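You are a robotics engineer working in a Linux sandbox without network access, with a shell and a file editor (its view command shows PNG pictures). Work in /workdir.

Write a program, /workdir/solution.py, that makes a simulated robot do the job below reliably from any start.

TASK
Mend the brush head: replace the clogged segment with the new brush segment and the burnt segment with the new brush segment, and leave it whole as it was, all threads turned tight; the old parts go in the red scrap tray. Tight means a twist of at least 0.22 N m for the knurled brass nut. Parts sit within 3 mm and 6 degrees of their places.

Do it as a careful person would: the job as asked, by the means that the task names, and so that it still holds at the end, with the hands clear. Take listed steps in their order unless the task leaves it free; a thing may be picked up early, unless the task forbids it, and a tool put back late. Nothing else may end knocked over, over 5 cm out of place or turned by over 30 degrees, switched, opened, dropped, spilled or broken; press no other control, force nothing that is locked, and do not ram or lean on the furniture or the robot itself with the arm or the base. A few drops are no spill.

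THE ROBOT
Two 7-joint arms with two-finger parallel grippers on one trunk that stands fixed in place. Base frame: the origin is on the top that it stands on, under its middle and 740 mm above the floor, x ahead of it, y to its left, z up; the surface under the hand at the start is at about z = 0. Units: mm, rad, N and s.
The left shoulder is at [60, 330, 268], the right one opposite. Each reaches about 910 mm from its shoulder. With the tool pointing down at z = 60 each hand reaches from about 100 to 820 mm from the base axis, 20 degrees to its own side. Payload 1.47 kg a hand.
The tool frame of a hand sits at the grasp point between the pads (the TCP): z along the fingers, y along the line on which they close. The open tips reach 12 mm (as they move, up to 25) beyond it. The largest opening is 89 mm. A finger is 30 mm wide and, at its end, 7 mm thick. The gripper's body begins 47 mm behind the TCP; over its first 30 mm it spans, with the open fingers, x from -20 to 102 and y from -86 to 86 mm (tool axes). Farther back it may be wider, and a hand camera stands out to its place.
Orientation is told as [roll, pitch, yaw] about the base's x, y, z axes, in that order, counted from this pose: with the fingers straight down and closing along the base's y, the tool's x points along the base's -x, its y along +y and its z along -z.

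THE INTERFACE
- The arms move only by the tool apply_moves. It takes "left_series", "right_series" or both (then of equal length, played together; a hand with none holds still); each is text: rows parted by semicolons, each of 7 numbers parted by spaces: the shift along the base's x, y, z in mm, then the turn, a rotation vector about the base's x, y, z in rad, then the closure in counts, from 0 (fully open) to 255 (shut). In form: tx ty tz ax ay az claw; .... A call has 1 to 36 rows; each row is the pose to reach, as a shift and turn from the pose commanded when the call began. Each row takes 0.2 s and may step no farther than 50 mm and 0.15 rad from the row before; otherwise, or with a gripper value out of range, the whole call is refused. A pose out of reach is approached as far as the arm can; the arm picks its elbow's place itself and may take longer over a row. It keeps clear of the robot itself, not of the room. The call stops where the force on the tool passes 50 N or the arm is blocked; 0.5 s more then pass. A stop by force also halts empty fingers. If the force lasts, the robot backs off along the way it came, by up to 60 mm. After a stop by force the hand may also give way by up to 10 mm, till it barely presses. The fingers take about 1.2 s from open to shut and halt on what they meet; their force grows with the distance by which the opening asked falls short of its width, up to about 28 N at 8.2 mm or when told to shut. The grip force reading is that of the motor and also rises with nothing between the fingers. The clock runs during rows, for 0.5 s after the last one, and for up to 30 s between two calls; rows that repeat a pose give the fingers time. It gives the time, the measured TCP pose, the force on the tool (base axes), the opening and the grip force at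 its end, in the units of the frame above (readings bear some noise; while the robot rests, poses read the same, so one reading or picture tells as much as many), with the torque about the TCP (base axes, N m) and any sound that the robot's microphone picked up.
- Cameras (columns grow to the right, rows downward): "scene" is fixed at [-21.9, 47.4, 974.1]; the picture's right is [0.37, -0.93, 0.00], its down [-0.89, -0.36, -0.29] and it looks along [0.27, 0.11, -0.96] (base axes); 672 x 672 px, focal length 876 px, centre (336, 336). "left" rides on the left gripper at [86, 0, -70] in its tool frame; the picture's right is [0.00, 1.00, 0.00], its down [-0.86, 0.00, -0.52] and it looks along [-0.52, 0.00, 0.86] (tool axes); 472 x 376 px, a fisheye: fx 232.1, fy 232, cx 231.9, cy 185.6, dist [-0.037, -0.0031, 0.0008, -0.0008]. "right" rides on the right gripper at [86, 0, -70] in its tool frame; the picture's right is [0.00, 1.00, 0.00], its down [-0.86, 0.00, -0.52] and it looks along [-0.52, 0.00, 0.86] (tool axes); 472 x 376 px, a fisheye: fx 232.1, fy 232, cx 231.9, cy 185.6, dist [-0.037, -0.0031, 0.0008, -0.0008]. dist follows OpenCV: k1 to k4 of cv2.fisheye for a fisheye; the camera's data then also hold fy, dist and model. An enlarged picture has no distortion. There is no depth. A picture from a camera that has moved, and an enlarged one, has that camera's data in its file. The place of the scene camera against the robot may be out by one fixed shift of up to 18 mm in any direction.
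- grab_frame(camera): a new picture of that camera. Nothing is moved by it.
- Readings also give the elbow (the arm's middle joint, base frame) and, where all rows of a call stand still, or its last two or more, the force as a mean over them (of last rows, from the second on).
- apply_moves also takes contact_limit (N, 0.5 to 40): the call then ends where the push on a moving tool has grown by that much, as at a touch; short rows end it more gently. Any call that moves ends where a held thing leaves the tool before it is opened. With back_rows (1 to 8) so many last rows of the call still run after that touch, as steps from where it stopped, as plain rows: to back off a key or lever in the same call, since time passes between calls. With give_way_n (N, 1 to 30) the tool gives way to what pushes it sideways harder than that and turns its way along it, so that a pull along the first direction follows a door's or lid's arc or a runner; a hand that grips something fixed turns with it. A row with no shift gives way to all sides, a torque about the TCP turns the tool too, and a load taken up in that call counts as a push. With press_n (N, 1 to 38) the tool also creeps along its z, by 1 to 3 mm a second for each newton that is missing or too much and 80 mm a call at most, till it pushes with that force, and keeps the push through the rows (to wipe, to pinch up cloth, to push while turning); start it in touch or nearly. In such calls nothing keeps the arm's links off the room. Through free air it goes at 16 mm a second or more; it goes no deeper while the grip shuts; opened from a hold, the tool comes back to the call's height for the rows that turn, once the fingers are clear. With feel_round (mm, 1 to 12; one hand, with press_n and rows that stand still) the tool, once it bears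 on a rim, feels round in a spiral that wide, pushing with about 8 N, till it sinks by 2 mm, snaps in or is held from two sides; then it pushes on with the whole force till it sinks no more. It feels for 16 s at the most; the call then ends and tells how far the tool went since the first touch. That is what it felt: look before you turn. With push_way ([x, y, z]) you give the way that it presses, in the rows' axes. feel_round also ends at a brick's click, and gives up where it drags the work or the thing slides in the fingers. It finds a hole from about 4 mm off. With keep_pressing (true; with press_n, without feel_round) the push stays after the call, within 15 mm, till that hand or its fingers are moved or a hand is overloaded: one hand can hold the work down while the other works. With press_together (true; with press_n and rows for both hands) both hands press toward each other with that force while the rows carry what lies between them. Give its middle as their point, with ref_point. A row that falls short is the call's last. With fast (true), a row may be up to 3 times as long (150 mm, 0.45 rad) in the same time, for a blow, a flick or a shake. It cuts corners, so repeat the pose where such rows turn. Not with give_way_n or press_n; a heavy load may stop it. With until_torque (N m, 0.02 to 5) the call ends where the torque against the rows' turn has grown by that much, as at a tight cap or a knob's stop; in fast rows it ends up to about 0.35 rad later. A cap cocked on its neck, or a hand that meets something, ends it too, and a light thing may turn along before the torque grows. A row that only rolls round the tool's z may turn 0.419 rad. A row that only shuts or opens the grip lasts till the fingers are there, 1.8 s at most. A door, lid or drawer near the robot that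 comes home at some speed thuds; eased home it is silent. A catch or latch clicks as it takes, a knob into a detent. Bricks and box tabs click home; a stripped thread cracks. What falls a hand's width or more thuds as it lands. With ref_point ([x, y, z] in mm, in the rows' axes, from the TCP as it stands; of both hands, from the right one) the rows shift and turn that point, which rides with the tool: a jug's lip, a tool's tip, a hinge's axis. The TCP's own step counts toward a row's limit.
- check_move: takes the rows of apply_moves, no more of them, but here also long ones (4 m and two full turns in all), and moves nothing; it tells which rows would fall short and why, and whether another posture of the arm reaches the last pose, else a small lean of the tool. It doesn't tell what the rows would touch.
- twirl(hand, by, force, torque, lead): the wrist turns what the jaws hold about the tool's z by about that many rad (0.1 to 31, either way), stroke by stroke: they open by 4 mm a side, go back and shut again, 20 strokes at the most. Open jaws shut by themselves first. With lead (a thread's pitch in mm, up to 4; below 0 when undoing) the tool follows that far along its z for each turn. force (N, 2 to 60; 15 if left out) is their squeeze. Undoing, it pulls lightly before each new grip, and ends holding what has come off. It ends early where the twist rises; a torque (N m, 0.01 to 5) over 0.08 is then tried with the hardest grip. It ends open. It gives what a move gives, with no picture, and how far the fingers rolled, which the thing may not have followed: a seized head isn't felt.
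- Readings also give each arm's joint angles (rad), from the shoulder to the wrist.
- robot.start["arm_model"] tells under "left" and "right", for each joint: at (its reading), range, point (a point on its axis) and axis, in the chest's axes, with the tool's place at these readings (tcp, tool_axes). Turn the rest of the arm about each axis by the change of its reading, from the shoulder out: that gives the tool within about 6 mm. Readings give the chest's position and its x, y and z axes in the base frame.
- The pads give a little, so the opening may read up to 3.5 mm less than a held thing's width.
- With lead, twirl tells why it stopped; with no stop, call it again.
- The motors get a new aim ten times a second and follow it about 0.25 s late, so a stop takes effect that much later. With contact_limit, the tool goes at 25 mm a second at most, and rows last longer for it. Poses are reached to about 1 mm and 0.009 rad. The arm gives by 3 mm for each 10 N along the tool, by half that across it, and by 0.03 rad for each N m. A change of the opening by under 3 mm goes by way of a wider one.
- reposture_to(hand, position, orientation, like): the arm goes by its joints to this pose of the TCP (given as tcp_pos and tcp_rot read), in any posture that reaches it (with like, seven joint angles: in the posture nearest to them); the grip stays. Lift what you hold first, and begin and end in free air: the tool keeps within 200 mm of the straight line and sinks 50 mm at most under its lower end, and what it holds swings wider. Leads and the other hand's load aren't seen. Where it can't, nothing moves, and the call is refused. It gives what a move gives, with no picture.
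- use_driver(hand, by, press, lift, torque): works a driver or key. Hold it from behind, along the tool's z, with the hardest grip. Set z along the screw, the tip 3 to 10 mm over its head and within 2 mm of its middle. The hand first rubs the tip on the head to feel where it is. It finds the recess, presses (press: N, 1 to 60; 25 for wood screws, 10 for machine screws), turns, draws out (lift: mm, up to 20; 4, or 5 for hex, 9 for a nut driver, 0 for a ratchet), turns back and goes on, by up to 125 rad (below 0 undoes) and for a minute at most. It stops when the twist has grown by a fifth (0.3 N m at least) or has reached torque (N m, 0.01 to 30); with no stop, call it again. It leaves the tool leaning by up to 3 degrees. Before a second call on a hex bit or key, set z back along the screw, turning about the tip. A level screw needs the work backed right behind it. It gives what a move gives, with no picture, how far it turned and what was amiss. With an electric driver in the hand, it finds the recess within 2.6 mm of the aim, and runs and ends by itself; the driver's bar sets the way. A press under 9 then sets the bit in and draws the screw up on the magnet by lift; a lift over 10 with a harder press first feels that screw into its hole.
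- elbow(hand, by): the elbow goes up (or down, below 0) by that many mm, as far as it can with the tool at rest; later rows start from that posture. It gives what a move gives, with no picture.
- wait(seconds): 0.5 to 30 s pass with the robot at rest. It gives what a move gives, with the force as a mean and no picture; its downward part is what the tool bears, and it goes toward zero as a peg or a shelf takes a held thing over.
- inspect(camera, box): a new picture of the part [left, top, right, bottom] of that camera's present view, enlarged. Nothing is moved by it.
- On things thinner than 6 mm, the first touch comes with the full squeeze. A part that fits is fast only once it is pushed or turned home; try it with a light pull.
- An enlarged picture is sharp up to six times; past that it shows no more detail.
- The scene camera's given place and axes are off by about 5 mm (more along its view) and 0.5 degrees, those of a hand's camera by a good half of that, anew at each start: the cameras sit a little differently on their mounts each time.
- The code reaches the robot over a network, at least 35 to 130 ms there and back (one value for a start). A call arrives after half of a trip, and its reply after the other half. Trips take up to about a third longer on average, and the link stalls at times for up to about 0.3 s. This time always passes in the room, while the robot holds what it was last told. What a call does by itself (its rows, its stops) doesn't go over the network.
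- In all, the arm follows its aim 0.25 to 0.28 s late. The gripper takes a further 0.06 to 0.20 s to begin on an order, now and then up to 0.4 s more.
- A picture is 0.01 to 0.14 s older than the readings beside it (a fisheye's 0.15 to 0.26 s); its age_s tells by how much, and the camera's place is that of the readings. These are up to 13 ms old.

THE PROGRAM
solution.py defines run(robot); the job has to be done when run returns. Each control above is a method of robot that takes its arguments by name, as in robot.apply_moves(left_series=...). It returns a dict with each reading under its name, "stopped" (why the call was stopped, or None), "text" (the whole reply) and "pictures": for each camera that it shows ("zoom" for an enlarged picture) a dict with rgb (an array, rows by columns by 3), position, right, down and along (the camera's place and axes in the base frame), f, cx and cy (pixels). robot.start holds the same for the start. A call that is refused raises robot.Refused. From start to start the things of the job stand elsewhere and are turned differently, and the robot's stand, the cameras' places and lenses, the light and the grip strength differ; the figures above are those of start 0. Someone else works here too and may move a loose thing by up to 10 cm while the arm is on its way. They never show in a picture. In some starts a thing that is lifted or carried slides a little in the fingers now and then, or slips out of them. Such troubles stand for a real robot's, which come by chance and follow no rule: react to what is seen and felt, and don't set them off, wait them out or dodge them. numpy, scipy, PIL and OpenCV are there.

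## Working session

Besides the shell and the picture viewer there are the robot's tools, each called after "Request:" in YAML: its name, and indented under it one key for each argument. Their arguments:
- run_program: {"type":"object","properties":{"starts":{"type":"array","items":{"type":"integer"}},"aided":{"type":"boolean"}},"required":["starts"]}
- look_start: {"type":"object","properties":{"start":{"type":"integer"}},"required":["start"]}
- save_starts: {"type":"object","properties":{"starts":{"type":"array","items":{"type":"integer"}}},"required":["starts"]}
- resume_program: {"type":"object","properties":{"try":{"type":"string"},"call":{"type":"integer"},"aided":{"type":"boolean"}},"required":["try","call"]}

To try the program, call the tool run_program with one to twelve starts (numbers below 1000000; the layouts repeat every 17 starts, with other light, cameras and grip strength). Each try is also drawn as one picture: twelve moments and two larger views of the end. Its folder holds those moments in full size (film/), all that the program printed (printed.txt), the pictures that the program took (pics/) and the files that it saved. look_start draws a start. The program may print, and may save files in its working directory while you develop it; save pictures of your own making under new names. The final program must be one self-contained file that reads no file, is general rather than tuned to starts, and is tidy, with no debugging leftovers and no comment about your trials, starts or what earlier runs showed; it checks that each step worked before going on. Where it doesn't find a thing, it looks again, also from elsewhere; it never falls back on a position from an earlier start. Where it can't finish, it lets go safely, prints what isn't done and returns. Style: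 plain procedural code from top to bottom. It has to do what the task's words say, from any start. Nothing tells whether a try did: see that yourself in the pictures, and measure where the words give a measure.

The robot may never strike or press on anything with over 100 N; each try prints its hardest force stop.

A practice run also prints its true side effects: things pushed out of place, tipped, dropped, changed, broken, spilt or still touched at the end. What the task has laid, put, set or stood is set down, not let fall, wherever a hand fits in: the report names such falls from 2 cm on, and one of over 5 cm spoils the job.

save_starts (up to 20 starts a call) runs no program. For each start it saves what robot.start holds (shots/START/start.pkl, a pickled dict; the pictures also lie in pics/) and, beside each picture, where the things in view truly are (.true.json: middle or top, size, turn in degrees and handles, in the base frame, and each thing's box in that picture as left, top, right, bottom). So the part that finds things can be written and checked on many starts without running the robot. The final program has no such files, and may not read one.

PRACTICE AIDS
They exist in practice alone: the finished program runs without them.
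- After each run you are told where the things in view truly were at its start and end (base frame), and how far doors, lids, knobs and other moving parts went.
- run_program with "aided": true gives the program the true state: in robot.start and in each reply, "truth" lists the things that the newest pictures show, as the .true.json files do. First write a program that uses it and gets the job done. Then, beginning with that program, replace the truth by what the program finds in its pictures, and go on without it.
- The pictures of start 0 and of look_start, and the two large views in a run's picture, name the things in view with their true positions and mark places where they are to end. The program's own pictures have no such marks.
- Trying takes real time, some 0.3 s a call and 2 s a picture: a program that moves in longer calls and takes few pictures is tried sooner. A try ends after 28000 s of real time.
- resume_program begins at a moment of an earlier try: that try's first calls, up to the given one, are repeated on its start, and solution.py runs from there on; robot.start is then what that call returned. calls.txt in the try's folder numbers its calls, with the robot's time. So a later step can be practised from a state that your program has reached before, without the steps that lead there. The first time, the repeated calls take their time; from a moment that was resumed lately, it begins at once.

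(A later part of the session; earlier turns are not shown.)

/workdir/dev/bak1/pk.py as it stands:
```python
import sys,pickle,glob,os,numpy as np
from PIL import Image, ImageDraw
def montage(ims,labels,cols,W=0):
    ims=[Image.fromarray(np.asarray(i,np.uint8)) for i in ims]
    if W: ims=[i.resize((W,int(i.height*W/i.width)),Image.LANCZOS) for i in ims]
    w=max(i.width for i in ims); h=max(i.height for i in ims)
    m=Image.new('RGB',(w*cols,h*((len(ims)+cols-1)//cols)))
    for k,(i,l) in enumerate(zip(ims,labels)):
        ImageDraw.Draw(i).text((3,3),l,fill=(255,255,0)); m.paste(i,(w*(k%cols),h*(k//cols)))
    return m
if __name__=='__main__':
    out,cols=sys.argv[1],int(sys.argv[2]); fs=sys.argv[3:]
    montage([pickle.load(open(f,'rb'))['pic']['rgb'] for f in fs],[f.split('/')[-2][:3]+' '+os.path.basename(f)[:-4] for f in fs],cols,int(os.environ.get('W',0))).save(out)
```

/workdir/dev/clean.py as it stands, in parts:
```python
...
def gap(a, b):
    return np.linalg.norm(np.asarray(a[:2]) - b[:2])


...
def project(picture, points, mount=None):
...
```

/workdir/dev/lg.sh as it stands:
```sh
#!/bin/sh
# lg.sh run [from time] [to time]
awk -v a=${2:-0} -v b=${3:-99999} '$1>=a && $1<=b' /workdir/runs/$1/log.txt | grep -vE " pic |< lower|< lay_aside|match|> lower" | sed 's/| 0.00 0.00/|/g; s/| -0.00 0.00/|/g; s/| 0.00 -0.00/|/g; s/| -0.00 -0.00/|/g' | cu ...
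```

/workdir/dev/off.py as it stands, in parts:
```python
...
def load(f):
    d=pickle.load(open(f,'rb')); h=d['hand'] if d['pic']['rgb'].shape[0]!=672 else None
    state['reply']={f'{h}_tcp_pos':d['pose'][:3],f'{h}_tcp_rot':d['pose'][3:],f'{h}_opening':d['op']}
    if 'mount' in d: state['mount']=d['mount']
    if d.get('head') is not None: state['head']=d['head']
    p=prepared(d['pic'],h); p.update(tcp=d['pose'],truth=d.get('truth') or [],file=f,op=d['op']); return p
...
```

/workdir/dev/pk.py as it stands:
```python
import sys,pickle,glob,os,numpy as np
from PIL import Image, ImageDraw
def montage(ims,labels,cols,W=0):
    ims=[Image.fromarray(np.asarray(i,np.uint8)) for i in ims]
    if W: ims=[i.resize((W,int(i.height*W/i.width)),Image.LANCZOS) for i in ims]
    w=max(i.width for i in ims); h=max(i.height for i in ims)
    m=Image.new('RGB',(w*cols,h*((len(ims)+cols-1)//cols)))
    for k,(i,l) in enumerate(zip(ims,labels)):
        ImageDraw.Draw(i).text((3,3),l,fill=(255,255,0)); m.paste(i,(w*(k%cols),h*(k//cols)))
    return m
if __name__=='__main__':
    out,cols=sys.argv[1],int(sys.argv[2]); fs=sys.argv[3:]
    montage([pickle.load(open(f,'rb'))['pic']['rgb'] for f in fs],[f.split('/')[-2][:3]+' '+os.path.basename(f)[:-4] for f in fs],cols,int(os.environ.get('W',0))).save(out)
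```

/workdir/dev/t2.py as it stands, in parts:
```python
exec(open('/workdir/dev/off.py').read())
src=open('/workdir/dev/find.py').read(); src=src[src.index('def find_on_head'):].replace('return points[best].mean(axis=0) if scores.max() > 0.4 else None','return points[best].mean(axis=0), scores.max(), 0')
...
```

Request:
run_program:
  starts: [5001,5004,5005,5007,5009,5011,5013,5014,5015,5016,5017,5018]
  aided: true

```text
start 5001: the program ran to its end; ended at 193 s after 96 calls; force stops 0; side effects: none; picture: runs/029_start5001/film.png
truly, at the start (base frame, mm): brush segment middle [199.0, 99.0, 26.0], turned 158.0 degrees; brush segment middle [317.0, 220.0, 72.0], turned -30.0 degrees; brush segment middle [317.0, 280.0, 72.0], turned 30.0 degrees; brush segment middle [265.0, 310.0, 72.0], turned 90.0 degrees; brush segment middle [325.0, 101.0, 26.0], turned 48.0 degrees; brush segment middle [213.0, 220.0, 72.0], turned -150.0 degrees; clamp disc middle [265.0, 250.0, 63.0], turned -90.0 degrees; steel washer middle [265.0, 250.0, 76.0], turned -90.0 degrees; knurled brass nut middle [265.0, 250.0, 88.0], turned -90.0 degrees; clogged segment middle [265.0, 190.0, 72.0], turned -90.0 degrees; burnt segment middle [213.0, 280.0, 72.0], turned 150.0 degrees; red scrap tray top [299.0, 402.0, 4.0], turned 161.0 degrees; leaflet middle [514.0, 250.0, 133.0], turned -90.0 degrees
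truly, at the end (base frame, mm): brush segment middle [199.0, 99.0, 26.0], turned 158.0 degrees; brush segment middle [317.0, 220.0, 72.0], turned -30.0 degrees; brush segment middle [317.0, 280.0, 72.0], turned 30.0 degrees; brush segment middle [265.0, 310.0, 72.0], turned 90.0 degrees; brush segment middle [325.0, 101.0, 26.0], turned 48.0 degrees; brush segment middle [213.0, 220.0, 72.0], turned -150.0 degrees; clamp disc middle [265.0, 250.0, 63.0], turned -90.0 degrees; steel washer middle [233.0, 182.0, 56.0], turned -45.0 degrees; knurled brass nut middle [266.0, 34.0, 8.0], turned 4.0 degrees; clogged segment middle [265.0, 190.0, 72.0], turned -90.0 degrees; burnt segment middle [213.0, 280.0, 72.0], turned 150.0 degrees; red scrap tray top [299.0, 402.0, 4.0], turned 161.0 degrees; leaflet middle [514.0, 250.0, 133.0], turned -90.0 degrees; scrap tray middle [299.0, 402.0, 18.0], turned 161.0 degrees
Looking again, as dev drop.
Stopped: the hand cannot get at the washer. Not done: take off nut, washer and clamp disc; replace the clogged segment; replace the burnt segment; put disc, washer and nut back and turn the nut tight; put the old segments in the scrap tray.
sim time 193

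start 5004: the program ran to its end; ended at 734 s after 387 calls; force stops 0; side effects: none; picture: runs/029_start5004/film.png
truly, at the start (base frame, mm): brush segment middle [274.0, -38.0, 26.0], turned -159.0 degrees; brush segment middle [380.0, 2.0, 72.0], turned -75.0 degrees; brush segment middle [422.0, 45.0, 72.0], turned -15.0 degrees; brush segment middle [406.0, 103.0, 72.0], turned 45.0 degrees; brush segment middle [216.0, -95.0, 26.0], turned 103.0 degrees; brush segment middle [306.0, 76.0, 72.0], turned 165.0 degrees; clamp disc middle [364.0, 60.0, 63.0], turned -135.0 degrees; knurled brass nut middle [364.0, 60.0, 88.0], turned -135.0 degrees; clogged segment middle [322.0, 18.0, 72.0], turned -135.0 degrees; burnt segment middle [349.0, 118.0, 72.0], turned 105.0 degrees; red scrap tray top [534.0, 202.0, 4.0], turned -135.0 degrees; leaflet middle [534.0, -127.0, 133.0], turned -135.0 degrees; scrap tray middle [534.0, 202.0, 18.0], turned -135.0 degrees
truly, at the end (base frame, mm): brush segment middle [322.0, 18.0, 72.0], turned -135.0 degrees; brush segment middle [380.0, 2.0, 72.0], turned -75.0 degrees; brush segment middle [422.0, 45.0, 72.0], turned -15.0 degrees; brush segment middle [406.0, 103.0, 72.0], turned 45.0 degrees; brush segment middle [348.0, 118.0, 72.0], turned 105.0 degrees; brush segment middle [306.0, 76.0, 72.0], turned 165.0 degrees; clamp disc middle [365.0, 60.0, 63.0], turned -116.0 degrees; steel washer middle [365.0, 60.0, 76.0], turned 96.0 degrees; knurled brass nut middle [342.0, 159.0, 8.0], turned 129.0 degrees; clogged segment middle [506.0, 174.0, 30.0], turned -135.0 degrees; burnt segment middle [559.0, 226.0, 30.0], turned -135.0 degrees; red scrap tray top [534.0, 202.0, 4.0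], turned -135.0 degrees
Looking again, as dev drop.
Looking again, as dev drop.
Looking again, as dev drop.
Looking again, as the brass nut slipped out of the fingers.
Stopped: the brass nut could not be found and picked up. Not done: put disc, washer and nut back and turn the nut tight; put the old segments in the scrap tray.
sim time 734

start 5005: the program ran to its end; ended at 720 s after 366 calls; force stops 0; side effects: none; picture: runs/029_start5005/film.png
truly, at the start (base frame, mm): brush segment middle [495.0, 65.0, 26.0], turned -17.0 degrees; brush segment middle [380.0, 2.0, 72.0], turned -75.0 degrees; brush segment middle [422.0, 45.0, 72.0], turned -15.0 degrees; brush segment middle [406.0, 103.0, 72.0], turned 45.0 degrees; brush segment middle [215.0, -56.0, 26.0], turned -109.0 degrees; brush segment middle [306.0, 76.0, 72.0], turned 165.0 degrees; clamp disc middle [364.0, 60.0, 63.0], turned -135.0 degrees; steel washer middle [364.0, 60.0, 76.0], turned -135.0 degrees; knurled brass nut middle [364.0, 60.0, 88.0], turned -135.0 degrees; clogged segment middle [322.0, 18.0, 72.0], turned -135.0 degrees; burnt segment middle [349.0, 118.0, 72.0], turned 105.0 degrees; red scrap tray top [534.0, 202.0, 4.0], turned -135.0 degrees; scrap tray middle [534.0, 202.0, 18.0], turned -135.0 degrees; leaflet middle [538.0, -110.0, 133.0], turned -133.0 degrees
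truly, at the end (base frame, mm): brush segment middle [349.0, 118.0, 72.0], turned 105.0 degrees; brush segment middle [380.0, 2.0, 72.0], turned -75.0 degrees; brush segment middle [422.0, 45.0, 72.0], turned -15.0 degrees; brush segment middle [406.0, 103.0, 72.0], turned 45.0 degrees; brush segment middle [322.0, 17.0, 72.0], turned -135.0 degrees; brush segment middle [306.0, 76.0, 72.0], turned 165.0 degrees; clamp disc middle [204.0, -37.0, 9.0], turned -147.0 degrees; steel washer middle [211.0, -26.0, 22.0], turned -159.0 degrees; knurled brass nut middle [340.0, 211.0, 8.0], turned -17.0 degrees; clogged segment middle [506.0, 173.0, 30.0], turned -135.0 degrees; burnt segment middle [557.0, 225.0, 30.0], turned -135.0 degrees; red scrap tray top [534.0, 202.0, 4.0], turned -135.0 degrees; leaflet middle [538.0, -110.0, 133.0], turned -133.0 degrees
Looking again, as dev drop.
Looking again, as dev drop.
Looking again, as dev drop.
Stopped: the washer could not be found and picked up. Not done: put disc, washer and nut back and turn the nut tight; put the old segments in the scrap tray.
sim time 720

start 5007: the program ran to its end; ended at 749 s after 389 calls; force stops 0; side effects: none; picture: runs/029_start5007/film.png
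truly, at the start (base frame, mm): brush segment middle [229.0, -219.0, 26.0], turned -105.0 degrees; brush segment middle [422.0, -115.0, 72.0], turned 15.0 degrees; brush segment middle [380.0, -73.0, 72.0], turned 75.0 degrees; brush segment middle [322.0, -88.0, 72.0], turned 135.0 degrees; brush segment middle [375.0, -262.0, 26.0], turned 168.0 degrees; brush segment middle [349.0, -189.0, 72.0], turned -105.0 degrees; clamp disc middle [364.0, -131.0, 63.0], turned -45.0 degrees; steel washer middle [364.0, -131.0, 76.0], turned -45.0 degrees; knurled brass nut middle [364.0, -131.0, 88.0], turned -45.0 degrees; clogged segment middle [407.0, -173.0, 72.0], turned -45.0 degrees; burnt segment middle [306.0, -146.0, 72.0], turned -165.0 degrees; red scrap tray top [223.0, 39.0, 4.0], turned -45.0 degrees; leaflet middle [558.0, 2.0, 133.0], turned -51.0 degrees; scrap tray middle [223.0, 39.0, 18.0], turned -45.0 degrees
truly, at the end (base frame, mm): brush segment middle [307.0, -146.0, 72.0], turned -164.0 degrees; brush segment middle [422.0, -115.0, 72.0], turned 15.0 degrees; brush segment middle [379.0, -73.0, 72.0], turned 76.0 degrees; brush segment middle [322.0, -89.0, 72.0], turned 136.0 degrees; brush segment middle [407.0, -173.0, 72.0], turned -45.0 degrees; brush segment middle [349.0, -188.0, 72.0], turned -104.0 degrees; clamp disc middle [364.0, -130.0, 63.0], turned -37.0 degrees; steel washer middle [364.0, -131.0, 76.0], turned 89.0 degrees; knurled brass nut middle [364.0, -131.0, 88.0], turned 26.0 degrees; clogged segment middle [198.0, 63.0, 30.0], turned -45.0 degrees; burnt segment middle [246.0, 15.0, 30.0], turned -45.0 degrees; red scrap tray top [223.0, 39.0, 4.0], turned -45.0 degrees; leaflet middle [558.0, 2.0, 133.0], turned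 -51.0 degrees; scrap tray middle [223.0, 39.0, 18.0], turned -45.0 degrees
Looking again, as dev drop.
Looking again, as dev drop.
The nut is tight, with a twist of 0.45 N m.
sim time 749

start 5009: the program ran to its end; ended at 780 s after 420 calls; force stops 0; side effects: none; picture: runs/029_start5009/film.png
truly, at the start (base frame, mm): brush segment middle [292.0, 69.0, 26.0], turned -108.0 degrees; brush segment middle [450.0, 73.0, 72.0], turned -75.0 degrees; brush segment middle [493.0, 115.0, 72.0], turned -15.0 degrees; brush segment middle [477.0, 173.0, 72.0], turned 45.0 degrees; brush segment middle [282.0, -142.0, 26.0], turned -107.0 degrees; brush segment middle [377.0, 146.0, 72.0], turned 165.0 degrees; clamp disc middle [435.0, 131.0, 63.0], turned -135.0 degrees; steel washer middle [435.0, 131.0, 76.0], turned -135.0 degrees; knurled brass nut middle [435.0, 131.0, 88.0], turned -135.0 degrees; clogged segment middle [393.0, 88.0, 72.0], turned -135.0 degrees; burnt segment middle [419.0, 189.0, 72.0], turned 105.0 degrees; red scrap tray top [526.0, 259.0, 4.0], turned 164.0 degrees; leaflet middle [645.0, 20.0, 133.0], turned -131.0 degrees; scrap tray middle [526.0, 259.0, 18.0], turned 164.0 degrees; thread paste tin middle [293.0, -392.0, 35.0], turned -140.0 degrees
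truly, at the end (base frame, mm): brush segment middle [393.0, 88.0, 72.0], turned -134.0 degrees; brush segment middle [450.0, 73.0, 72.0], turned -74.0 degrees; brush segment middle [493.0, 116.0, 72.0], turned -14.0 degrees; brush segment middle [477.0, 173.0, 72.0], turned 45.0 degrees; brush segment middle [419.0, 189.0, 72.0], turned 106.0 degrees; brush segment middle [377.0, 146.0, 72.0], turned 166.0 degrees; clamp disc middle [435.0, 131.0, 63.0], turned -99.0 degrees; steel washer middle [435.0, 131.0, 76.0], turned 88.0 degrees; knurled brass nut middle [435.0, 131.0, 88.0], turned 55.0 degrees; clogged segment middle [568.0, 247.0, 30.0], turned 165.0 degrees; burnt segment middle [495.0, 268.0, 30.0], turned -105.0 degrees; red scrap tray top [526.0, 259.0, 4.0], turned 164.0 degrees; leaflet middle [645.0, 20.0, 133.0], turned -131.0 degrees; scrap tray middle [526.0, 259.0, 18.0], turned 164.0 degrees
Looking again, as dev drop.
Looking again, as dev drop.
Looking again, as dev drop.
The nut is tight, with a twist of 0.35 N m.
sim time 780

start 5011: the program ran to its end; ended at 292 s after 147 calls; force stops 0; side effects: none; picture: runs/029_start5011/film.png
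truly, at the start (base frame, mm): brush segment middle [303.0, 198.0, 26.0], turned -162.0 degrees; brush segment middle [415.0, 38.0, 72.0], turned -75.0 degrees; brush segment middle [457.0, 80.0, 72.0], turned -15.0 degrees; brush segment middle [442.0, 138.0, 72.0], turned 45.0 degrees; brush segment middle [283.0, -59.0, 26.0], turned 70.0 degrees; brush segment middle [342.0, 111.0, 72.0], turned 165.0 degrees; clamp disc middle [400.0, 95.0, 63.0], turned -135.0 degrees; steel washer middle [400.0, 95.0, 76.0], turned -135.0 degrees; knurled brass nut middle [400.0, 95.0, 88.0], turned -135.0 degrees; clogged segment middle [357.0, 53.0, 72.0], turned -135.0 degrees; burnt segment middle [384.0, 153.0, 72.0], turned 105.0 degrees; red scrap tray top [504.0, 213.0, 4.0], turned 150.0 degrees; leaflet middle [575.0, -80.0, 133.0], turned -135.0 degrees; scrap tray middle [504.0, 213.0, 18.0], turned 150.0 degrees
truly, at the end (base frame, mm): brush segment middle [303.0, 198.0, 26.0], turned -162.0 degrees; brush segment middle [415.0, 38.0, 72.0], turned -75.0 degrees; brush segment middle [457.0, 80.0, 72.0], turned -15.0 degrees; brush segment middle [442.0, 138.0, 72.0], turned 45.0 degrees; brush segment middle [283.0, -59.0, 26.0], turned 70.0 degrees; brush segment middle [342.0, 111.0, 72.0], turned 165.0 degrees; clamp disc middle [399.0, 95.0, 63.0], turned -135.0 degrees; steel washer middle [389.0, 134.0, 71.0], turned -155.0 degrees; knurled brass nut middle [239.0, 94.0, 8.0], turned -50.0 degrees; clogged segment middle [357.0, 53.0, 72.0], turned -135.0 degrees; burnt segment middle [384.0, 153.0, 72.0], turned 105.0 degrees; red scrap tray top [504.0, 213.0, 4.0], turned 150.0 degrees; leaflet middle [575.0, -80.0, 133.0], turned -135.0 degrees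; scrap tray middle [504.0, 213.0, 18.0], turned 150.0 degrees
Looking again, as dev drop.
Stopped: the washer could not be found and picked up. Not done: take off nut, washer and clamp disc; replace the clogged segment; replace the burnt segment; put disc, washer and nut back and turn the nut tight; put the old segments in the scrap tray.
sim time 292

start 5013: the program ran to its end; ended at 910 s after 508 calls; force stops 0; side effects: none; picture: runs/029_start5013/film.png
truly, at the start (base frame, mm): brush segment middle [122.0, 199.0, 26.0], turned 98.0 degrees; brush segment middle [317.0, 220.0, 72.0], turned -30.0 degrees; brush segment middle [317.0, 280.0, 72.0], turned 30.0 degrees; brush segment middle [265.0, 310.0, 72.0], turned 90.0 degrees; brush segment middle [155.0, 120.0, 26.0], turned 171.0 degrees; brush segment middle [213.0, 220.0, 72.0], turned -150.0 degrees; clamp disc middle [265.0, 250.0, 63.0], turned -90.0 degrees; steel washer middle [265.0, 250.0, 76.0], turned -90.0 degrees; knurled brass nut middle [265.0, 250.0, 88.0], turned -90.0 degrees; clogged segment middle [265.0, 190.0, 72.0], turned -90.0 degrees; burnt segment middle [213.0, 280.0, 72.0], turned 150.0 degrees; red scrap tray top [285.0, 470.0, 4.0], turned -90.0 degrees; leaflet middle [510.0, 299.0, 133.0], turned -92.0 degrees; scrap tray middle [285.0, 470.0, 18.0], turned -90.0 degrees; dust mask box middle [535.0, 730.0, 35.0], turned -84.0 degrees
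truly, at the end (base frame, mm): brush segment middle [213.0, 280.0, 72.0], turned 151.0 degrees; brush segment middle [317.0, 220.0, 72.0], turned -29.0 degrees; brush segment middle [317.0, 280.0, 72.0], turned 31.0 degrees; brush segment middle [265.0, 310.0, 72.0], turned 90.0 degrees; brush segment middle [265.0, 190.0, 72.0], turned -90.0 degrees; brush segment middle [213.0, 220.0, 72.0], turned -149.0 degrees; clamp disc middle [265.0, 250.0, 63.0], turned -75.0 degrees; steel washer middle [266.0, 250.0, 76.0], turned -83.0 degrees; knurled brass nut middle [265.0, 250.0, 88.0], turned 158.0 degrees; clogged segment middle [288.0, 514.0, 30.0], turned -90.0 degrees; burnt segment middle [287.0, 434.0, 30.0], turned -90.0 degrees; red scrap tray top [285.0, 470.0, 4.0], turned -90.0 degrees; scrap tray middle [285.0, 470.0, 18.0], turned -90.0 degrees; leaflet middle [510.0, 299.0, 133.0], turned -92.0 degrees
Looking again, as dev drop.
Looking again, as dev drop.
Looking again, as dev drop.
Looking again, as dev drop.
The nut is tight, with a twist of 0.40 N m.
sim time 910

start 5014: the program ran to its end; ended at 810 s after 444 calls; force stops 0; side effects: none; picture: runs/029_start5014/film.png
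truly, at the start (base frame, mm): brush segment middle [367.0, -31.0, 26.0], turned 3.0 degrees; brush segment middle [450.0, 73.0, 72.0], turned -75.0 degrees; brush segment middle [493.0, 115.0, 72.0], turned -15.0 degrees; brush segment middle [477.0, 173.0, 72.0], turned 45.0 degrees; brush segment middle [226.0, -119.0, 26.0], turned 170.0 degrees; brush segment middle [377.0, 146.0, 72.0], turned 165.0 degrees; clamp disc middle [435.0, 131.0, 63.0], turned -135.0 degrees; steel washer middle [435.0, 131.0, 76.0], turned -135.0 degrees; knurled brass nut middle [435.0, 131.0, 88.0], turned -135.0 degrees; clogged segment middle [393.0, 88.0, 72.0], turned -135.0 degrees; burnt segment middle [419.0, 189.0, 72.0], turned 105.0 degrees; red scrap tray top [605.0, 272.0, 4.0], turned -135.0 degrees; leaflet middle [563.0, -72.0, 133.0], turned -135.0 degrees; thread paste tin middle [293.0, -392.0, 35.0], turned -140.0 degrees
truly, at the end (base frame, mm): brush segment middle [393.0, 88.0, 72.0], turned -134.0 degrees; brush segment middle [451.0, 73.0, 72.0], turned -75.0 degrees; brush segment middle [493.0, 116.0, 72.0], turned -14.0 degrees; brush segment middle [477.0, 173.0, 72.0], turned 46.0 degrees; brush segment middle [419.0, 188.0, 72.0], turned 106.0 degrees; brush segment middle [377.0, 146.0, 72.0], turned 166.0 degrees; clamp disc middle [435.0, 131.0, 63.0], turned -129.0 degrees; steel washer middle [435.0, 130.0, 76.0], turned -61.0 degrees; knurled brass nut middle [435.0, 131.0, 88.0], turned 56.0 degrees; clogged segment middle [576.0, 244.0, 30.0], turned -135.0 degrees; burnt segment middle [629.0, 295.0, 30.0], turned -135.0 degrees; red scrap tray top [605.0, 272.0, 4.0], turned -135.0 degrees; leaflet middle [563.0, -72.0, 133.0],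 turned -135.0 degrees; scrap tray middle [605.0, 272.0, 18.0], turned -135.0 degrees
Looking again, as dev drop.
Looking again, as dev drop.
Looking again, as dev drop.
The nut is tight, with a twist of 0.37 N m.
sim time 810

start 5015: the program ran to its end; ended at 263 s after 129 calls; force stops 0; side effects: none; picture: runs/029_start5015/film.png
truly, at the start (base frame, mm): brush segment middle [142.0, 244.0, 26.0], turned -51.0 degrees; brush segment middle [317.0, 220.0, 72.0], turned -30.0 degrees; brush segment middle [317.0, 280.0, 72.0], turned 30.0 degrees; brush segment middle [265.0, 310.0, 72.0], turned 90.0 degrees; brush segment middle [300.0, 116.0, 26.0], turned 34.0 degrees; brush segment middle [213.0, 220.0, 72.0], turned -150.0 degrees; clamp disc middle [265.0, 250.0, 63.0], turned -90.0 degrees; steel washer middle [265.0, 250.0, 76.0], turned -90.0 degrees; knurled brass nut middle [265.0, 250.0, 88.0], turned -90.0 degrees; clogged segment middle [265.0, 190.0, 72.0], turned -90.0 degrees; burnt segment middle [213.0, 280.0, 72.0], turned 150.0 degrees; red scrap tray top [283.0, 413.0, 4.0], turned -107.0 degrees; leaflet middle [498.0, 189.0, 133.0], turned -89.0 degrees; scrap tray middle [283.0, 413.0, 18.0], turned -107.0 degrees; thread paste tin middle [535.0, -220.0, 35.0], turned -95.0 degrees
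truly, at the end (base frame, mm): brush segment middle [142.0, 244.0, 26.0], turned -51.0 degrees; brush segment middle [317.0, 220.0, 72.0], turned -30.0 degrees; brush segment middle [317.0, 280.0, 72.0], turned 30.0 degrees; brush segment middle [265.0, 310.0, 72.0], turned 90.0 degrees; brush segment middle [304.0, 110.0, 26.0], turned 27.0 degrees; brush segment middle [213.0, 220.0, 72.0], turned -150.0 degrees; clamp disc middle [265.0, 250.0, 63.0], turned -90.0 degrees; steel washer middle [309.0, 154.0, 4.0], turned 132.0 degrees; knurled brass nut middle [209.0, 90.0, 8.0], turned 33.0 degrees; clogged segment middle [265.0, 190.0, 72.0], turned -90.0 degrees; burnt segment middle [213.0, 280.0, 72.0], turned 150.0 degrees; red scrap tray top [283.0, 413.0, 4.0], turned -107.0 degrees; leaflet middle [498.0, 189.0, 133.0], turned -89.0 degrees
Looking again, as dev drop.
Looking again, as dev drop.
Stopped: the washer could not be found and picked up. Not done: take off nut, washer and clamp disc; replace the clogged segment; replace the burnt segment; put disc, washer and nut back and turn the nut tight; put the old segments in the scrap tray.
sim time 263

start 5016: the program ran to its end; ended at 321 s after 151 calls; force stops 0; side effects: none; picture: runs/029_start5016/film.png
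truly, at the start (base frame, mm): brush segment middle [264.0, -57.0, 26.0], turned 119.0 degrees; brush segment middle [450.0, 73.0, 72.0], turned -75.0 degrees; brush segment middle [493.0, 115.0, 72.0], turned -15.0 degrees; brush segment middle [477.0, 173.0, 72.0], turned 45.0 degrees; brush segment middle [185.0, 113.0, 26.0], turned 55.0 degrees; brush segment middle [377.0, 146.0, 72.0], turned 165.0 degrees; clamp disc middle [435.0, 131.0, 63.0], turned -135.0 degrees; steel washer middle [435.0, 131.0, 76.0], turned -135.0 degrees; knurled brass nut middle [435.0, 131.0, 88.0], turned -135.0 degrees; clogged segment middle [393.0, 88.0, 72.0], turned -135.0 degrees; burnt segment middle [419.0, 189.0, 72.0], turned 105.0 degrees; red scrap tray top [548.0, 236.0, 4.0], turned -25.0 degrees; leaflet middle [582.0, -66.0, 133.0], turned -136.0 degrees; scrap tray middle [548.0, 236.0, 18.0], turned -25.0 degrees
truly, at the end (base frame, mm): brush segment middle [264.0, -57.0, 26.0], turned 119.0 degrees; brush segment middle [450.0, 73.0, 72.0], turned -75.0 degrees; brush segment middle [493.0, 115.0, 72.0], turned -15.0 degrees; brush segment middle [477.0, 173.0, 72.0], turned 45.0 degrees; brush segment middle [185.0, 113.0, 26.0], turned 55.0 degrees; brush segment middle [377.0, 146.0, 72.0], turned 165.0 degrees; clamp disc middle [435.0, 131.0, 63.0], turned -135.0 degrees; steel washer middle [422.0, 37.0, 4.0], turned 151.0 degrees; knurled brass nut middle [364.0, 266.0, 8.0], turned -28.0 degrees; clogged segment middle [393.0, 88.0, 72.0], turned -135.0 degrees; burnt segment middle [419.0, 189.0, 72.0], turned 105.0 degrees; red scrap tray top [548.0, 236.0, 4.0], turned -25.0 degrees; leaflet middle [582.0, -66.0, 133.0], turned -136.0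 degrees
Looking again, as dev drop.
Stopped: the washer could not be found and picked up. Not done: take off nut, washer and clamp disc; replace the clogged segment; replace the burnt segment; put disc, washer and nut back and turn the nut tight; put the old segments in the scrap tray.
sim time 320

start 5017: the program ran to its end; ended at 849 s after 427 calls; force stops 0; side effects: none; picture: runs/029_start5017/film.png
truly, at the start (base frame, mm): brush segment middle [347.0, -187.0, 26.0], turned -130.0 degrees; brush segment middle [450.0, 73.0, 72.0], turned -75.0 degrees; brush segment middle [493.0, 115.0, 72.0], turned -15.0 degrees; brush segment middle [477.0, 173.0, 72.0], turned 45.0 degrees; brush segment middle [296.0, -70.0, 26.0], turned -127.0 degrees; brush segment middle [377.0, 146.0, 72.0], turned 165.0 degrees; clamp disc middle [435.0, 131.0, 63.0], turned -135.0 degrees; steel washer middle [435.0, 131.0, 76.0], turned -135.0 degrees; knurled brass nut middle [435.0, 131.0, 88.0], turned -135.0 degrees; clogged segment middle [393.0, 88.0, 72.0], turned -135.0 degrees; burnt segment middle [419.0, 189.0, 72.0], turned 105.0 degrees; red scrap tray top [517.0, 247.0, 4.0], turned -49.0 degrees; leaflet middle [636.0, 25.0, 133.0], turned -135.0 degrees; scrap tray middle [517.0, 247.0, 18.0], turned -49.0 degrees; thread paste tin middle [293.0, -392.0, 35.0], turned -140.0 degrees
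truly, at the end (base frame, mm): brush segment middle [419.0, 189.0, 72.0], turned 105.0 degrees; brush segment middle [450.0, 73.0, 72.0], turned -75.0 degrees; brush segment middle [493.0, 115.0, 72.0], turned -15.0 degrees; brush segment middle [477.0, 173.0, 72.0], turned 45.0 degrees; brush segment middle [393.0, 88.0, 72.0], turned -135.0 degrees; brush segment middle [377.0, 146.0, 72.0], turned 165.0 degrees; clamp disc middle [340.0, 329.0, 9.0], turned -43.0 degrees; steel washer middle [354.0, 3.0, 13.0], turned 89.0 degrees; knurled brass nut middle [298.0, 58.0, 8.0], turned -149.0 degrees; clogged segment middle [494.0, 270.0, 30.0], turned -48.0 degrees; burnt segment middle [544.0, 223.0, 30.0], turned -138.0 degrees; red scrap tray top [517.0, 247.0, 4.0], turned -49.0 degrees; leaflet middle [636.0, 25.0, 133.0], turned -135.0 degrees
Looking again, as dev drop.
Looking again, as the good segment slipped out of the fingers.
Looking again, as dev drop.
Looking again, as dev drop.
Stopped: the washer could not be found and picked up. Not done: put disc, washer and nut back and turn the nut tight; put the old segments in the scrap tray.
sim time 849

start 5018: the program ran to its end; ended at 322 s after 147 calls; force stops 0; side effects: none; picture: runs/029_start5018/film.png
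truly, at the start (base frame, mm): brush segment middle [199.0, 99.0, 26.0], turned 158.0 degrees; brush segment middle [317.0, 220.0, 72.0], turned -30.0 degrees; brush segment middle [317.0, 280.0, 72.0], turned 30.0 degrees; brush segment middle [265.0, 310.0, 72.0], turned 90.0 degrees; brush segment middle [325.0, 101.0, 26.0], turned 48.0 degrees; brush segment middle [213.0, 220.0, 72.0], turned -150.0 degrees; clamp disc middle [265.0, 250.0, 63.0], turned -90.0 degrees; steel washer middle [265.0, 250.0, 76.0], turned -90.0 degrees; knurled brass nut middle [265.0, 250.0, 88.0], turned -90.0 degrees; clogged segment middle [265.0, 190.0, 72.0], turned -90.0 degrees; burnt segment middle [213.0, 280.0, 72.0], turned 150.0 degrees; red scrap tray top [299.0, 402.0, 4.0], turned 161.0 degrees; leaflet middle [514.0, 250.0, 133.0], turned -90.0 degrees; scrap tray middle [299.0, 402.0, 18.0], turned 161.0 degrees; dust mask box middle [535.0, 730.0, 35.0], turned -84.0 degrees
truly, at the end (base frame, mm): brush segment middle [199.0, 99.0, 26.0], turned 158.0 degrees; brush segment middle [317.0, 220.0, 72.0], turned -30.0 degrees; brush segment middle [317.0, 280.0, 72.0], turned 30.0 degrees; brush segment middle [265.0, 310.0, 72.0], turned 90.0 degrees; brush segment middle [325.0, 101.0, 26.0], turned 48.0 degrees; brush segment middle [213.0, 220.0, 72.0], turned -150.0 degrees; clamp disc middle [265.0, 250.0, 63.0], turned -89.0 degrees; steel washer middle [234.0, 211.0, 71.0], turned 115.0 degrees; knurled brass nut middle [265.0, 34.0, 8.0], turned 7.0 degrees; clogged segment middle [265.0, 190.0, 72.0], turned -90.0 degrees; burnt segment middle [213.0, 280.0, 72.0], turned 150.0 degrees; red scrap tray top [299.0, 402.0, 4.0], turned 161.0 degrees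; leaflet middle [516.0, 250.0, 133.0], turned -90.0 degrees; scrap tray middle [299.0, 402.0, 18.0], turned 161.0 degrees; thread paste tin middle [535.0, -220.0, 35.0], turned -95.0 degrees
Looking again, as dev drop.
Stopped: the washer could not be found and picked up. Not done: take off nut, washer and clamp disc; replace the clogged segment; replace the burnt segment; put disc, washer and nut back and turn the nut tight; put the old segments in the scrap tray.
sim time 322
```

```bash
cd /workdir; W=150 dev/lg.sh 029_start5005 540 720 | grep -v "> \|< " | head -50; echo; W=150 dev/lg.sh 029_start5017 690 850 | grep -v "> [a-z]\|< " | head -60
```

```text
  540  locate washer True [212.0 59.2 0.0 | 0.00] TRUE-err [-1.0, -0.8] z4.0 dyaw 173.0
  549  close_on washer True op 27.60 [212.4 59.1 26.7 | 1.05] wrist -1.04
  557   FORCED DROP washer [363.9 59.7 162.0 | 2.41] r 0.00
  558  ! centre_over_stud Dropped dev drop
  558 ! put_on_stud Dropped dev drop
  584   find_on_head washer [334.9, 75.9, 62.7] TRUE-err [-0.1, -0.1] z62.0 dyaw 149.0
  603  close_on clamp disc True op 40.10 [363.9 59.8 84.1 | 2.62] wrist 0.20
  620   let_go clamp disc bench [203.9 -36.3 0.0 | -0.52]
  644  find_on_head washer None ((steel washer, (187.00, -8.00, 8.00)))
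  649   locate washer True [185.8 -8.3 4.7 | 0.00] TRUE-err [-1.2, -0.3] z8.0 dyaw 179.0
  659  locate washer True [186.5 -9.0 4.7 | 0.00] TRUE-err [-0.5, -1.0] z8.0 dyaw 179.0
  666  close_on washer True op 26.80 [186.2 -9.1 31.3 | 2.10] wrist 0.17
  670  FORCED DROP washer [212.0 -26.5 162.0 | 2.10] r 174.61
  670  REPLY apply_moves {} stopped= None | heard: thud
  671  ! go_to_best Dropped dev drop
  671 ! lay_aside Dropped dev drop
  698   find_on_head washer None ((steel washer, (211.00, -26.00, 22.00)))
  704   locate washer True [214.5 -25.3 4.7 | 0.00] TRUE-err [3.5, 0.7] z22.0 dyaw 159.0
  720 ! pick_from_bench Trouble the washer could not be found and picked up

  694   go_to_best 24 -> [279.9 294.3 170.0 | 0.56] wrist -2.4 span 223
  694   fit_edges brightness [322.5 359.5 4.7 | 0.00] -> [318.9 355.7 4.7 | 0.00] agree 0.98 
  694   locate washer True [318.9 355.7 4.7 | 0.00] TRUE-err [-0.1, -0.3] z8.0 dyaw -103.0
  700  go_to_best 12 -> [318.9 355.7 30.6 | 2.09] wrist -1.1 span 260
  704  fit_edges brightness [318.6 358.1 4.7 | 0.00] -> [320.4 355.8 4.7 | 0.00] agree 0.80 
  704  locate washer True [320.4 355.8 4.7 | 0.00] TRUE-err [1.4, -0.2] z8.0 dyaw -103.0
  708  feel 31.10 5.00 8 -> False z 30.80 F [0.7, 0.1, -0.8] op 35.30
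  710  close_on washer True op 25.90 [320.6 356.3 31.0 | 2.10] wrist -1.15
  718  FORCED DROP washer [355.4 3.3 162.0 | 1.57] r 150.94
  718  REPLY apply_moves {} stopped= None | heard: thud
  719  ! go_to_best Dropped dev drop
  719 ! lay_aside Dropped dev drop
  749   find_on_head washer None ((steel washer, (354.00, 3.00, 13.00)))
  754   go_to_best 24 -> [355.3 2.3 170.0 | 0.55] wrist -1.7 span 441
  754   locate washer False [355.3 2.3 0.0 | 0.00] TRUE-err [1.3, -0.7] z13.0 dyaw -89.0
  764   go_to_best 8 -> [414.8 39.1 260.0 | 3.70] wrist 1.2 span 459
  768   go_to_best 8 -> [371.5 70.4 380.0 | 4.48] wrist 2.0 span 405
  774   go_to_best 8 -> [423.4 -13.9 380.0 | 9.19] wrist 0.5 span 500
  780   go_to_best 24 -> [324.2 -225.2 170.0 | 4.48] wrist 2.5 span 615
  780   locate washer False [355.3 2.3 0.0 | 0.00] TRUE-err [1.3, -0.7] z13.0 dyaw -89.0
  787   go_to_best 24 -> [723.5 298.7 170.0 | 5.27] wrist 2.2 span 664
  787   locate washer False [355.3 2.3 0.0 | 0.00] TRUE-err [1.3, -0.7] z13.0 dyaw -89.0
  798   go_to_best 24 -> [355.3 2.3 170.0 | 2.46] wrist -1.5 span 445
  798   locate washer False [355.3 2.3 0.0 | 0.00] TRUE-err [1.3, -0.7] z13.0 dyaw -89.0
  802   go_to_best 8 -> [424.9 9.5 260.0 | 3.25] wrist -0.6 span 498
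  805   go_to_best 8 -> [424.9 9.5 380.0 | 3.24] wrist -0.6 span 498
  810   go_to_best 8 -> [362.5 -67.3 380.0 | 7.96] wrist -2.2 span 401
  815   go_to_best 24 -> [522.5 164.4 170.0 | 1.67] wrist -2.3 span 677
  815   locate washer False [355.3 2.3 0.0 | 0.00] TRUE-err [1.3, -0.7] z13.0 dyaw -89.0
  830   go_to_best 24 -> [355.3 2.3 170.0 | 1.08] wrist -1.2 span 441
  830   locate washer False [355.3 2.3 0.0 | 0.00] TRUE-err [1.3, -0.7] z13.0 dyaw -89.0
  840   go_to_best 8 -> [388.0 64.2 260.0 | 4.23] wrist 1.8 span 422
  843   go_to_best 8 -> [388.1 64.2 380.0 | 4.23] wrist 1.8 span 422
  849   go_to_best 8 -> [417.1 -30.5 380.0 | 8.94] wrist 0.3 span 507
  849 ! pick_from_bench Trouble the washer could not be found and picked up
```

```bash
cd /workdir; grep -n " pic \|match" runs/029_start5017/log.txt | awk '$2>=750 && $2<=832' | cut -c1-140; f() { ls runs/029_start$1/s*search*.pkl runs/029_start$1/s*look_closely*.pkl 2>/dev/null| sort | tail -$2 | head -1; }; ls runs/029_start5017/*.pkl | tail -16; W=400 python3 dev/pk.py pics/a.png 3 $(ls runs/029_start5017/s*look_closely.pkl | tail -6 | sed -n '1p;4p') $(ls runs/029_start5016/s*look_closely.pkl | head -1) $(ls runs/029_start5004/s*look_closely.pkl | tail -1) $(ls runs/029_start5015/s*look_closely.pkl | tail -1) $(ls runs/029_start5018/s*look_on_head.pkl | head -1)
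```

```text
290:  754   pic 43 look_closely
291:  754   match [464.7, -27.1] -> [456.7 -43.1 0.0 | 0.00 0.00 0.00] 0.18
294:  764   pic 44 search
296:  768   pic 45 search
297:  768   match [289.9, -360.9] -> [293.4 -368.9 14.0 | 1.57 0.00 3.01] 0.15
298:  768   match [63.8, 449.4] -> [44.6 435.9 14.0 | 1.57 0.00 0.92] 0.02
299:  768   match [829.1, 273.9] -> [841.1 263.4 14.0 | 1.57 0.00 1.70] 0.13
301:  774   pic 46 search
302:  774   match [291.9, -361.5] -> [287.9 -366.9 14.0 | 1.57 0.00 2.62] 0.41
303:  774   match [760.3, 239.1] -> [757.3 236.1 0.0 | 0.00 0.00 0.00] 0.51
304:  774   match [810.3, 302.5] -> [808.5 308.7 14.0 | 1.57 0.00 2.36] 0.35
306:  780   pic 47 look_closely
309:  787   pic 48 look_closely
310:  787   match [717.3, 226.1] -> [727.3 210.1 0.0 | 0.00 0.00 0.00] 0.22
316:  798   pic 49 look_closely
317:  798   match [349.7, -0.3] -> [349.8 -5.4 14.0 | 1.57 0.00 1.83] 0.34
320:  802   pic 50 search
321:  802   match [497.4, 297.8] -> [497.4 296.8 14.0 | 1.57 0.00 0.00] 0.38
322:  802   match [640.4, 332.9] -> [636.8 336.2 14.0 | 1.57 0.00 2.75] 0.36
324:  805   pic 51 search
325:  805   match [690.0, 434.8] -> [687.5 443.1 14.0 | 1.57 0.00 2.75] 0.30
327:  810   pic 52 search
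328:  810   match [508.2, 303.7] -> [504.6 290.7 14.0 | 1.57 0.00 3.01] 0.77
330:  815   pic 53 look_closely
331:  815   match [484.3, 309.0] -> [485.8 303.0 14.0 | 1.57 0.00 0.13] 0.19
332:  815   match [480.7, 291.7] -> [484.6 303.6 14.0 | 1.57 0.00 0.26] 0.20
333:  815   match [537.7, 257.7] -> [536.7 249.7 0.0 | 0.00 0.00 0.00] 0.40
339:  830   pic 54 look_closely
340:  830   match [356.8, 8.3] -> [351.9 4.3 14.0 | 1.57 0.00 1.31] 0.19
341:  830   match [437.0, -56.7] -> [453.0 -67.7 0.0 | 0.00 0.00 0.00] 0.19
342:  830   match [464.2, -27.5] -> [456.2 -43.5 0.0 | 0.00 0.00 0.00] 0.20
343:  830   match [472.3, -9.7] -> [473.3 -25.7 0.0 | 0.00 0.00 0.00] 0.20
runs/029_start5017/s042_look_on_head.pkl
runs/029_start5017/s043_look_closely.pkl
runs/029_start5017/s044_search.pkl
runs/029_start5017/s045_search.pkl
runs/029_start5017/s046_search.pkl
runs/029_start5017/s047_look_closely.pkl
runs/029_start5017/s048_look_closely.pkl
runs/029_start5017/s049_look_closely.pkl
runs/029_start5017/s050_search.pkl
runs/029_start5017/s051_search.pkl
runs/029_start5017/s052_search.pkl
runs/029_start5017/s053_look_closely.pkl
runs/029_start5017/s054_look_closely.pkl
runs/029_start5017/s055_search.pkl
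runs/029_start5017/s056_search.pkl
runs/029_start5017/s057_search.pkl
```

View /workdir/pics/a.png

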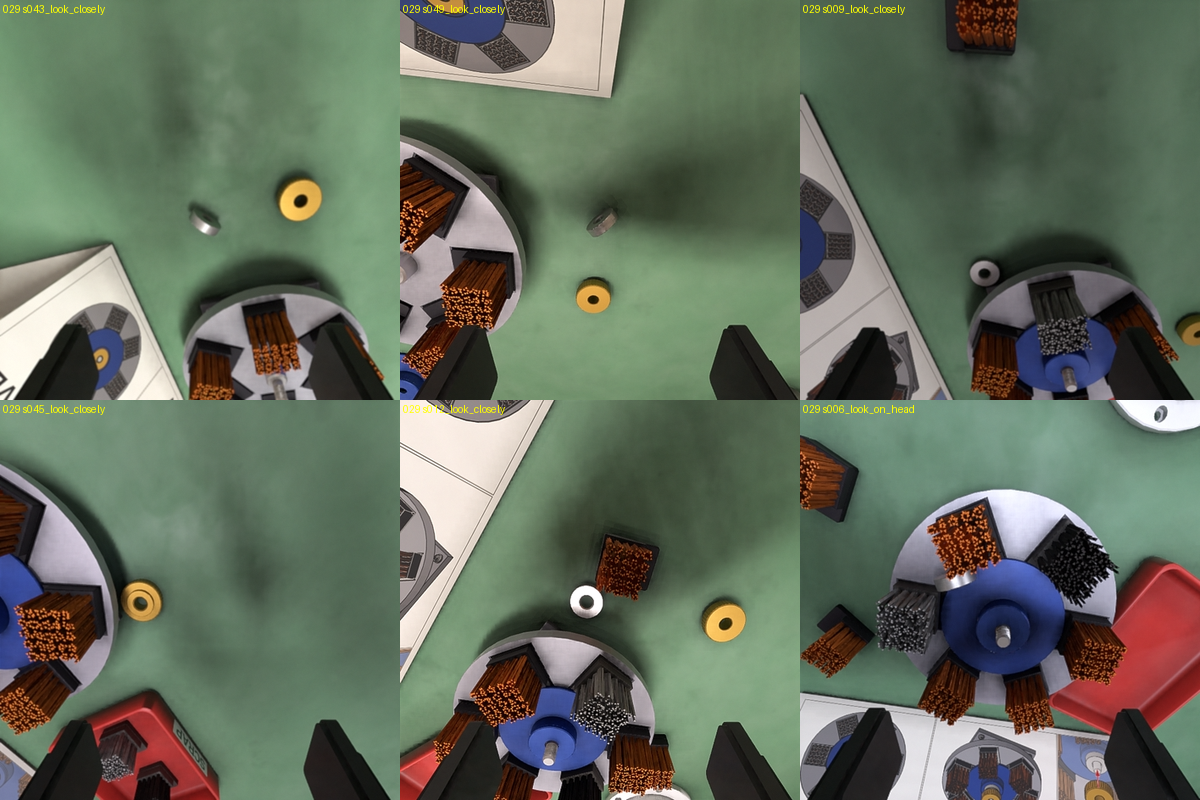

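```bash
cd /workdir; for a in "5004 660 740" "5015 165 270" "5016 190 260"; do set -- $a; echo == $1; W=130 dev/lg.sh 029_start$1 $2 $3 | grep -v "> [a-z]\|< \|fit_edges" | head -24; done; grep -h "" shots/0/pics/*scene*.true.json | python3 -c "
import json,sys
for t in json.load(sys.stdin): print({k:v for k,v in t.items() if k in ('name','size')})" 2>&1 | sort -u | head -20
```

```text
== 5004
  664  feel 93.90 5.00 -> True z 98.60 F [0.0, 0.3, 0.8] op 28.20
  668  let_go washer head [364.9 59.9 72.0 | 0.00]
  674  go_to_best 12 -> [340.9 211.9 26.0 | 2.62] wrist -0.1 span 305
  678  locate brass nut True [342.8 212.7 0.0 | 0.00] TRUE-err [1.8, -0.3] z8.0 dyaw 19.0
  683  feel 26.50 5.00 8 -> False z 26.50 F [0.5, 0.5, -0.1] op 45.70
  685  close_on brass nut True op 33.20 [343.2 212.6 26.7 | 2.62] wrist -0.13
  685   REPLY apply_moves {} stopped= stopped in row 11 (left hand): the held thing left the tool; the commanded pose is now the m
  687  ! centre_over_stud Dropped the brass nut slipped out of the fingers
  687 ! start_nut Dropped the brass nut slipped out of the fingers
  715   find_on_head brass nut None ((knurled brass nut, (342.00, 159.00, 8.00)))
  718   go_to_best 24 -> [343.2 213.0 170.0 | 0.32] wrist -2.4 span 306
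  718   locate brass nut True [342.2 159.0 0.0 | 0.00] TRUE-err [0.2, -0.0] z8.0 dyaw -129.0
  718  go_to_best 12 -> None 
  729  go_to_best 12 -> None 
  734  go_to_best 12 -> None 
  734 ! pick_from_bench Trouble the brass nut could not be found and picked up
== 5015
  170  close_on washer True op 27.90 [264.9 250.9 98.3 | -0.01] wrist 1.90
  172  FORCED DROP washer [266.1 251.2 162.0 | 6.28] r 1.67
  174  ! go_to_best Dropped dev drop
  174 ! lay_aside Dropped dev drop
  195   find_on_head washer [264.6, 249.6, 75.5] TRUE-err [-0.4, -0.4] z76.0 dyaw 89.0
  199  go_to_best 12 -> [264.8 250.1 97.9 | 2.62] wrist -1.8 span 615
  205  feel 98.40 5.00 8 -> False z 98.30 F [-0.5, 0.5, 0.0] op 37.40
  206  close_on washer True op 27.00 [265.0 250.5 98.3 | 2.62] wrist -1.76
  211  FORCED DROP washer [288.8 157.5 162.0 | 2.62] r 95.62
  212  ! go_to_best Dropped dev drop
  212 ! lay_aside Dropped dev drop
  243   find_on_head washer None ((steel washer, (309.00, 154.00, 4.00)))
  248   go_to_best 24 -> [287.3 158.2 170.0 | 2.27] wrist -2.0 span 539
  248   locate washer True [309.3 154.7 0.0 | 0.00] TRUE-err [0.3, 0.7] z4.0 dyaw -132.0
  248  go_to_best 12 -> None 
  257  go_to_best 12 -> None 
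  263  go_to_best 12 -> None 
  263 ! pick_from_bench Trouble the washer could not be found and picked up
== 5016
  202   find_on_head washer None ((steel washer, (422.00, 37.00, 4.00)))
  206   go_to_best 24 -> [369.6 23.7 170.0 | 0.55] wrist -1.8 span 436
  206   locate washer False [369.6 23.7 0.0 | 0.00] TRUE-err [-52.4, -13.3] z4.0 dyaw -151.0
  217   go_to_best 17 -> [369.6 23.7 260.0 | 3.69] wrist 1.3 span 436
  222   go_to_best 24 -> [38.2 -7.4 170.0 | 3.69] wrist 2.2 span 338
  222   locate washer False [369.6 23.7 0.0 | 0.00] TRUE-err [-52.4, -13.3] z4.0 dyaw -151.0
  227   go_to_best 17 -> [369.6 23.7 380.0 | 4.48] wrist 2.1 span 436
  238   go_to_best 17 -> [369.6 23.7 380.0 | 7.62] wrist -1.0 span 436
  242   go_to_best 24 -> [422.8 35.5 170.0 | 1.34] wrist -1.1 span 467
  242   locate washer False [369.6 23.7 0.0 | 0.00] TRUE-err [-52.4, -13.3] z4.0 dyaw -151.0
  255   go_to_best 24 -> [369.6 23.7 170.0 | 2.46] wrist -1.5 span 470
  255   locate washer False [369.6 23.7 0.0 | 0.00] TRUE-err [-52.4, -13.3] z4.0 dyaw -151.0
  258   go_to_best 8 -> [439.2 30.8 260.0 | 3.24] wrist -0.7 span 523
                                                         ^^^^^^^
    for t in json.load(sys.stdin): print({k:v for k,v in t.items() if k in ('name','size')})
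  File "<string>", line 3, in <module>
AttributeError: 'str' object has no attribute 'items'
Traceback (most recent call last):
```

```bash
cd /workdir; cat > dev/t.py <<'E'
exec(open('/workdir/dev/off.py').read())
ims=[];labs=[]
def dull(p):
    rgb=cv2.GaussianBlur(p['rgb'].astype(np.float32),(0,0),1.0); r,g,b=np.moveaxis(rgb,2,0)
    green=(g-(r+b)/2)/(g+12)
    usual=cv2.medianBlur(np.clip(green*500,0,255).astype(np.uint8),75)/500
    return 1-green/np.maximum(usual,0.03)
n=0
for run in sorted(glob.glob(R+'02[2-9]*')):
  k=0
  for f in sorted(glob.glob(run+'/s*.pkl')):
    if not any(t in f for t in ('search','look_closely','pick_from_bench')): continue
    d=pickle.load(open(f,'rb')); T=[t for t in d['truth'] or [] if 'washer' in t['name'] and 'centre' in t]
    if not T or not 11<T[0]['centre'][2]<16 or gap(T[0]['centre'],d['pose'])>150: continue
    k+=1
    if k>4: continue
    p=load(f); x,y=project(p,np.array(T[0]['centre'],float)).astype(int); h=50
    if min(x,y)<h or x>p['rgb'].shape[1]-h or y>p['rgb'].shape[0]-h: continue
    cut=lambda a:a[y-h:y+h,x-h:x+h]
    g=lambda a:np.dstack([np.clip(cut(a),0,1)*255]*3)
    ims.append(np.hstack([cut(p['rgb']),g(p['maps']['grey']),g(dull(p))])); labs.append(run[-7:]+' %d'%p['rgb'].shape[1])
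montage(ims[:24],labs,3,400).save('/workdir/pics/a.png')
E
python3 dev/t.py
```

```text
(no output)
```

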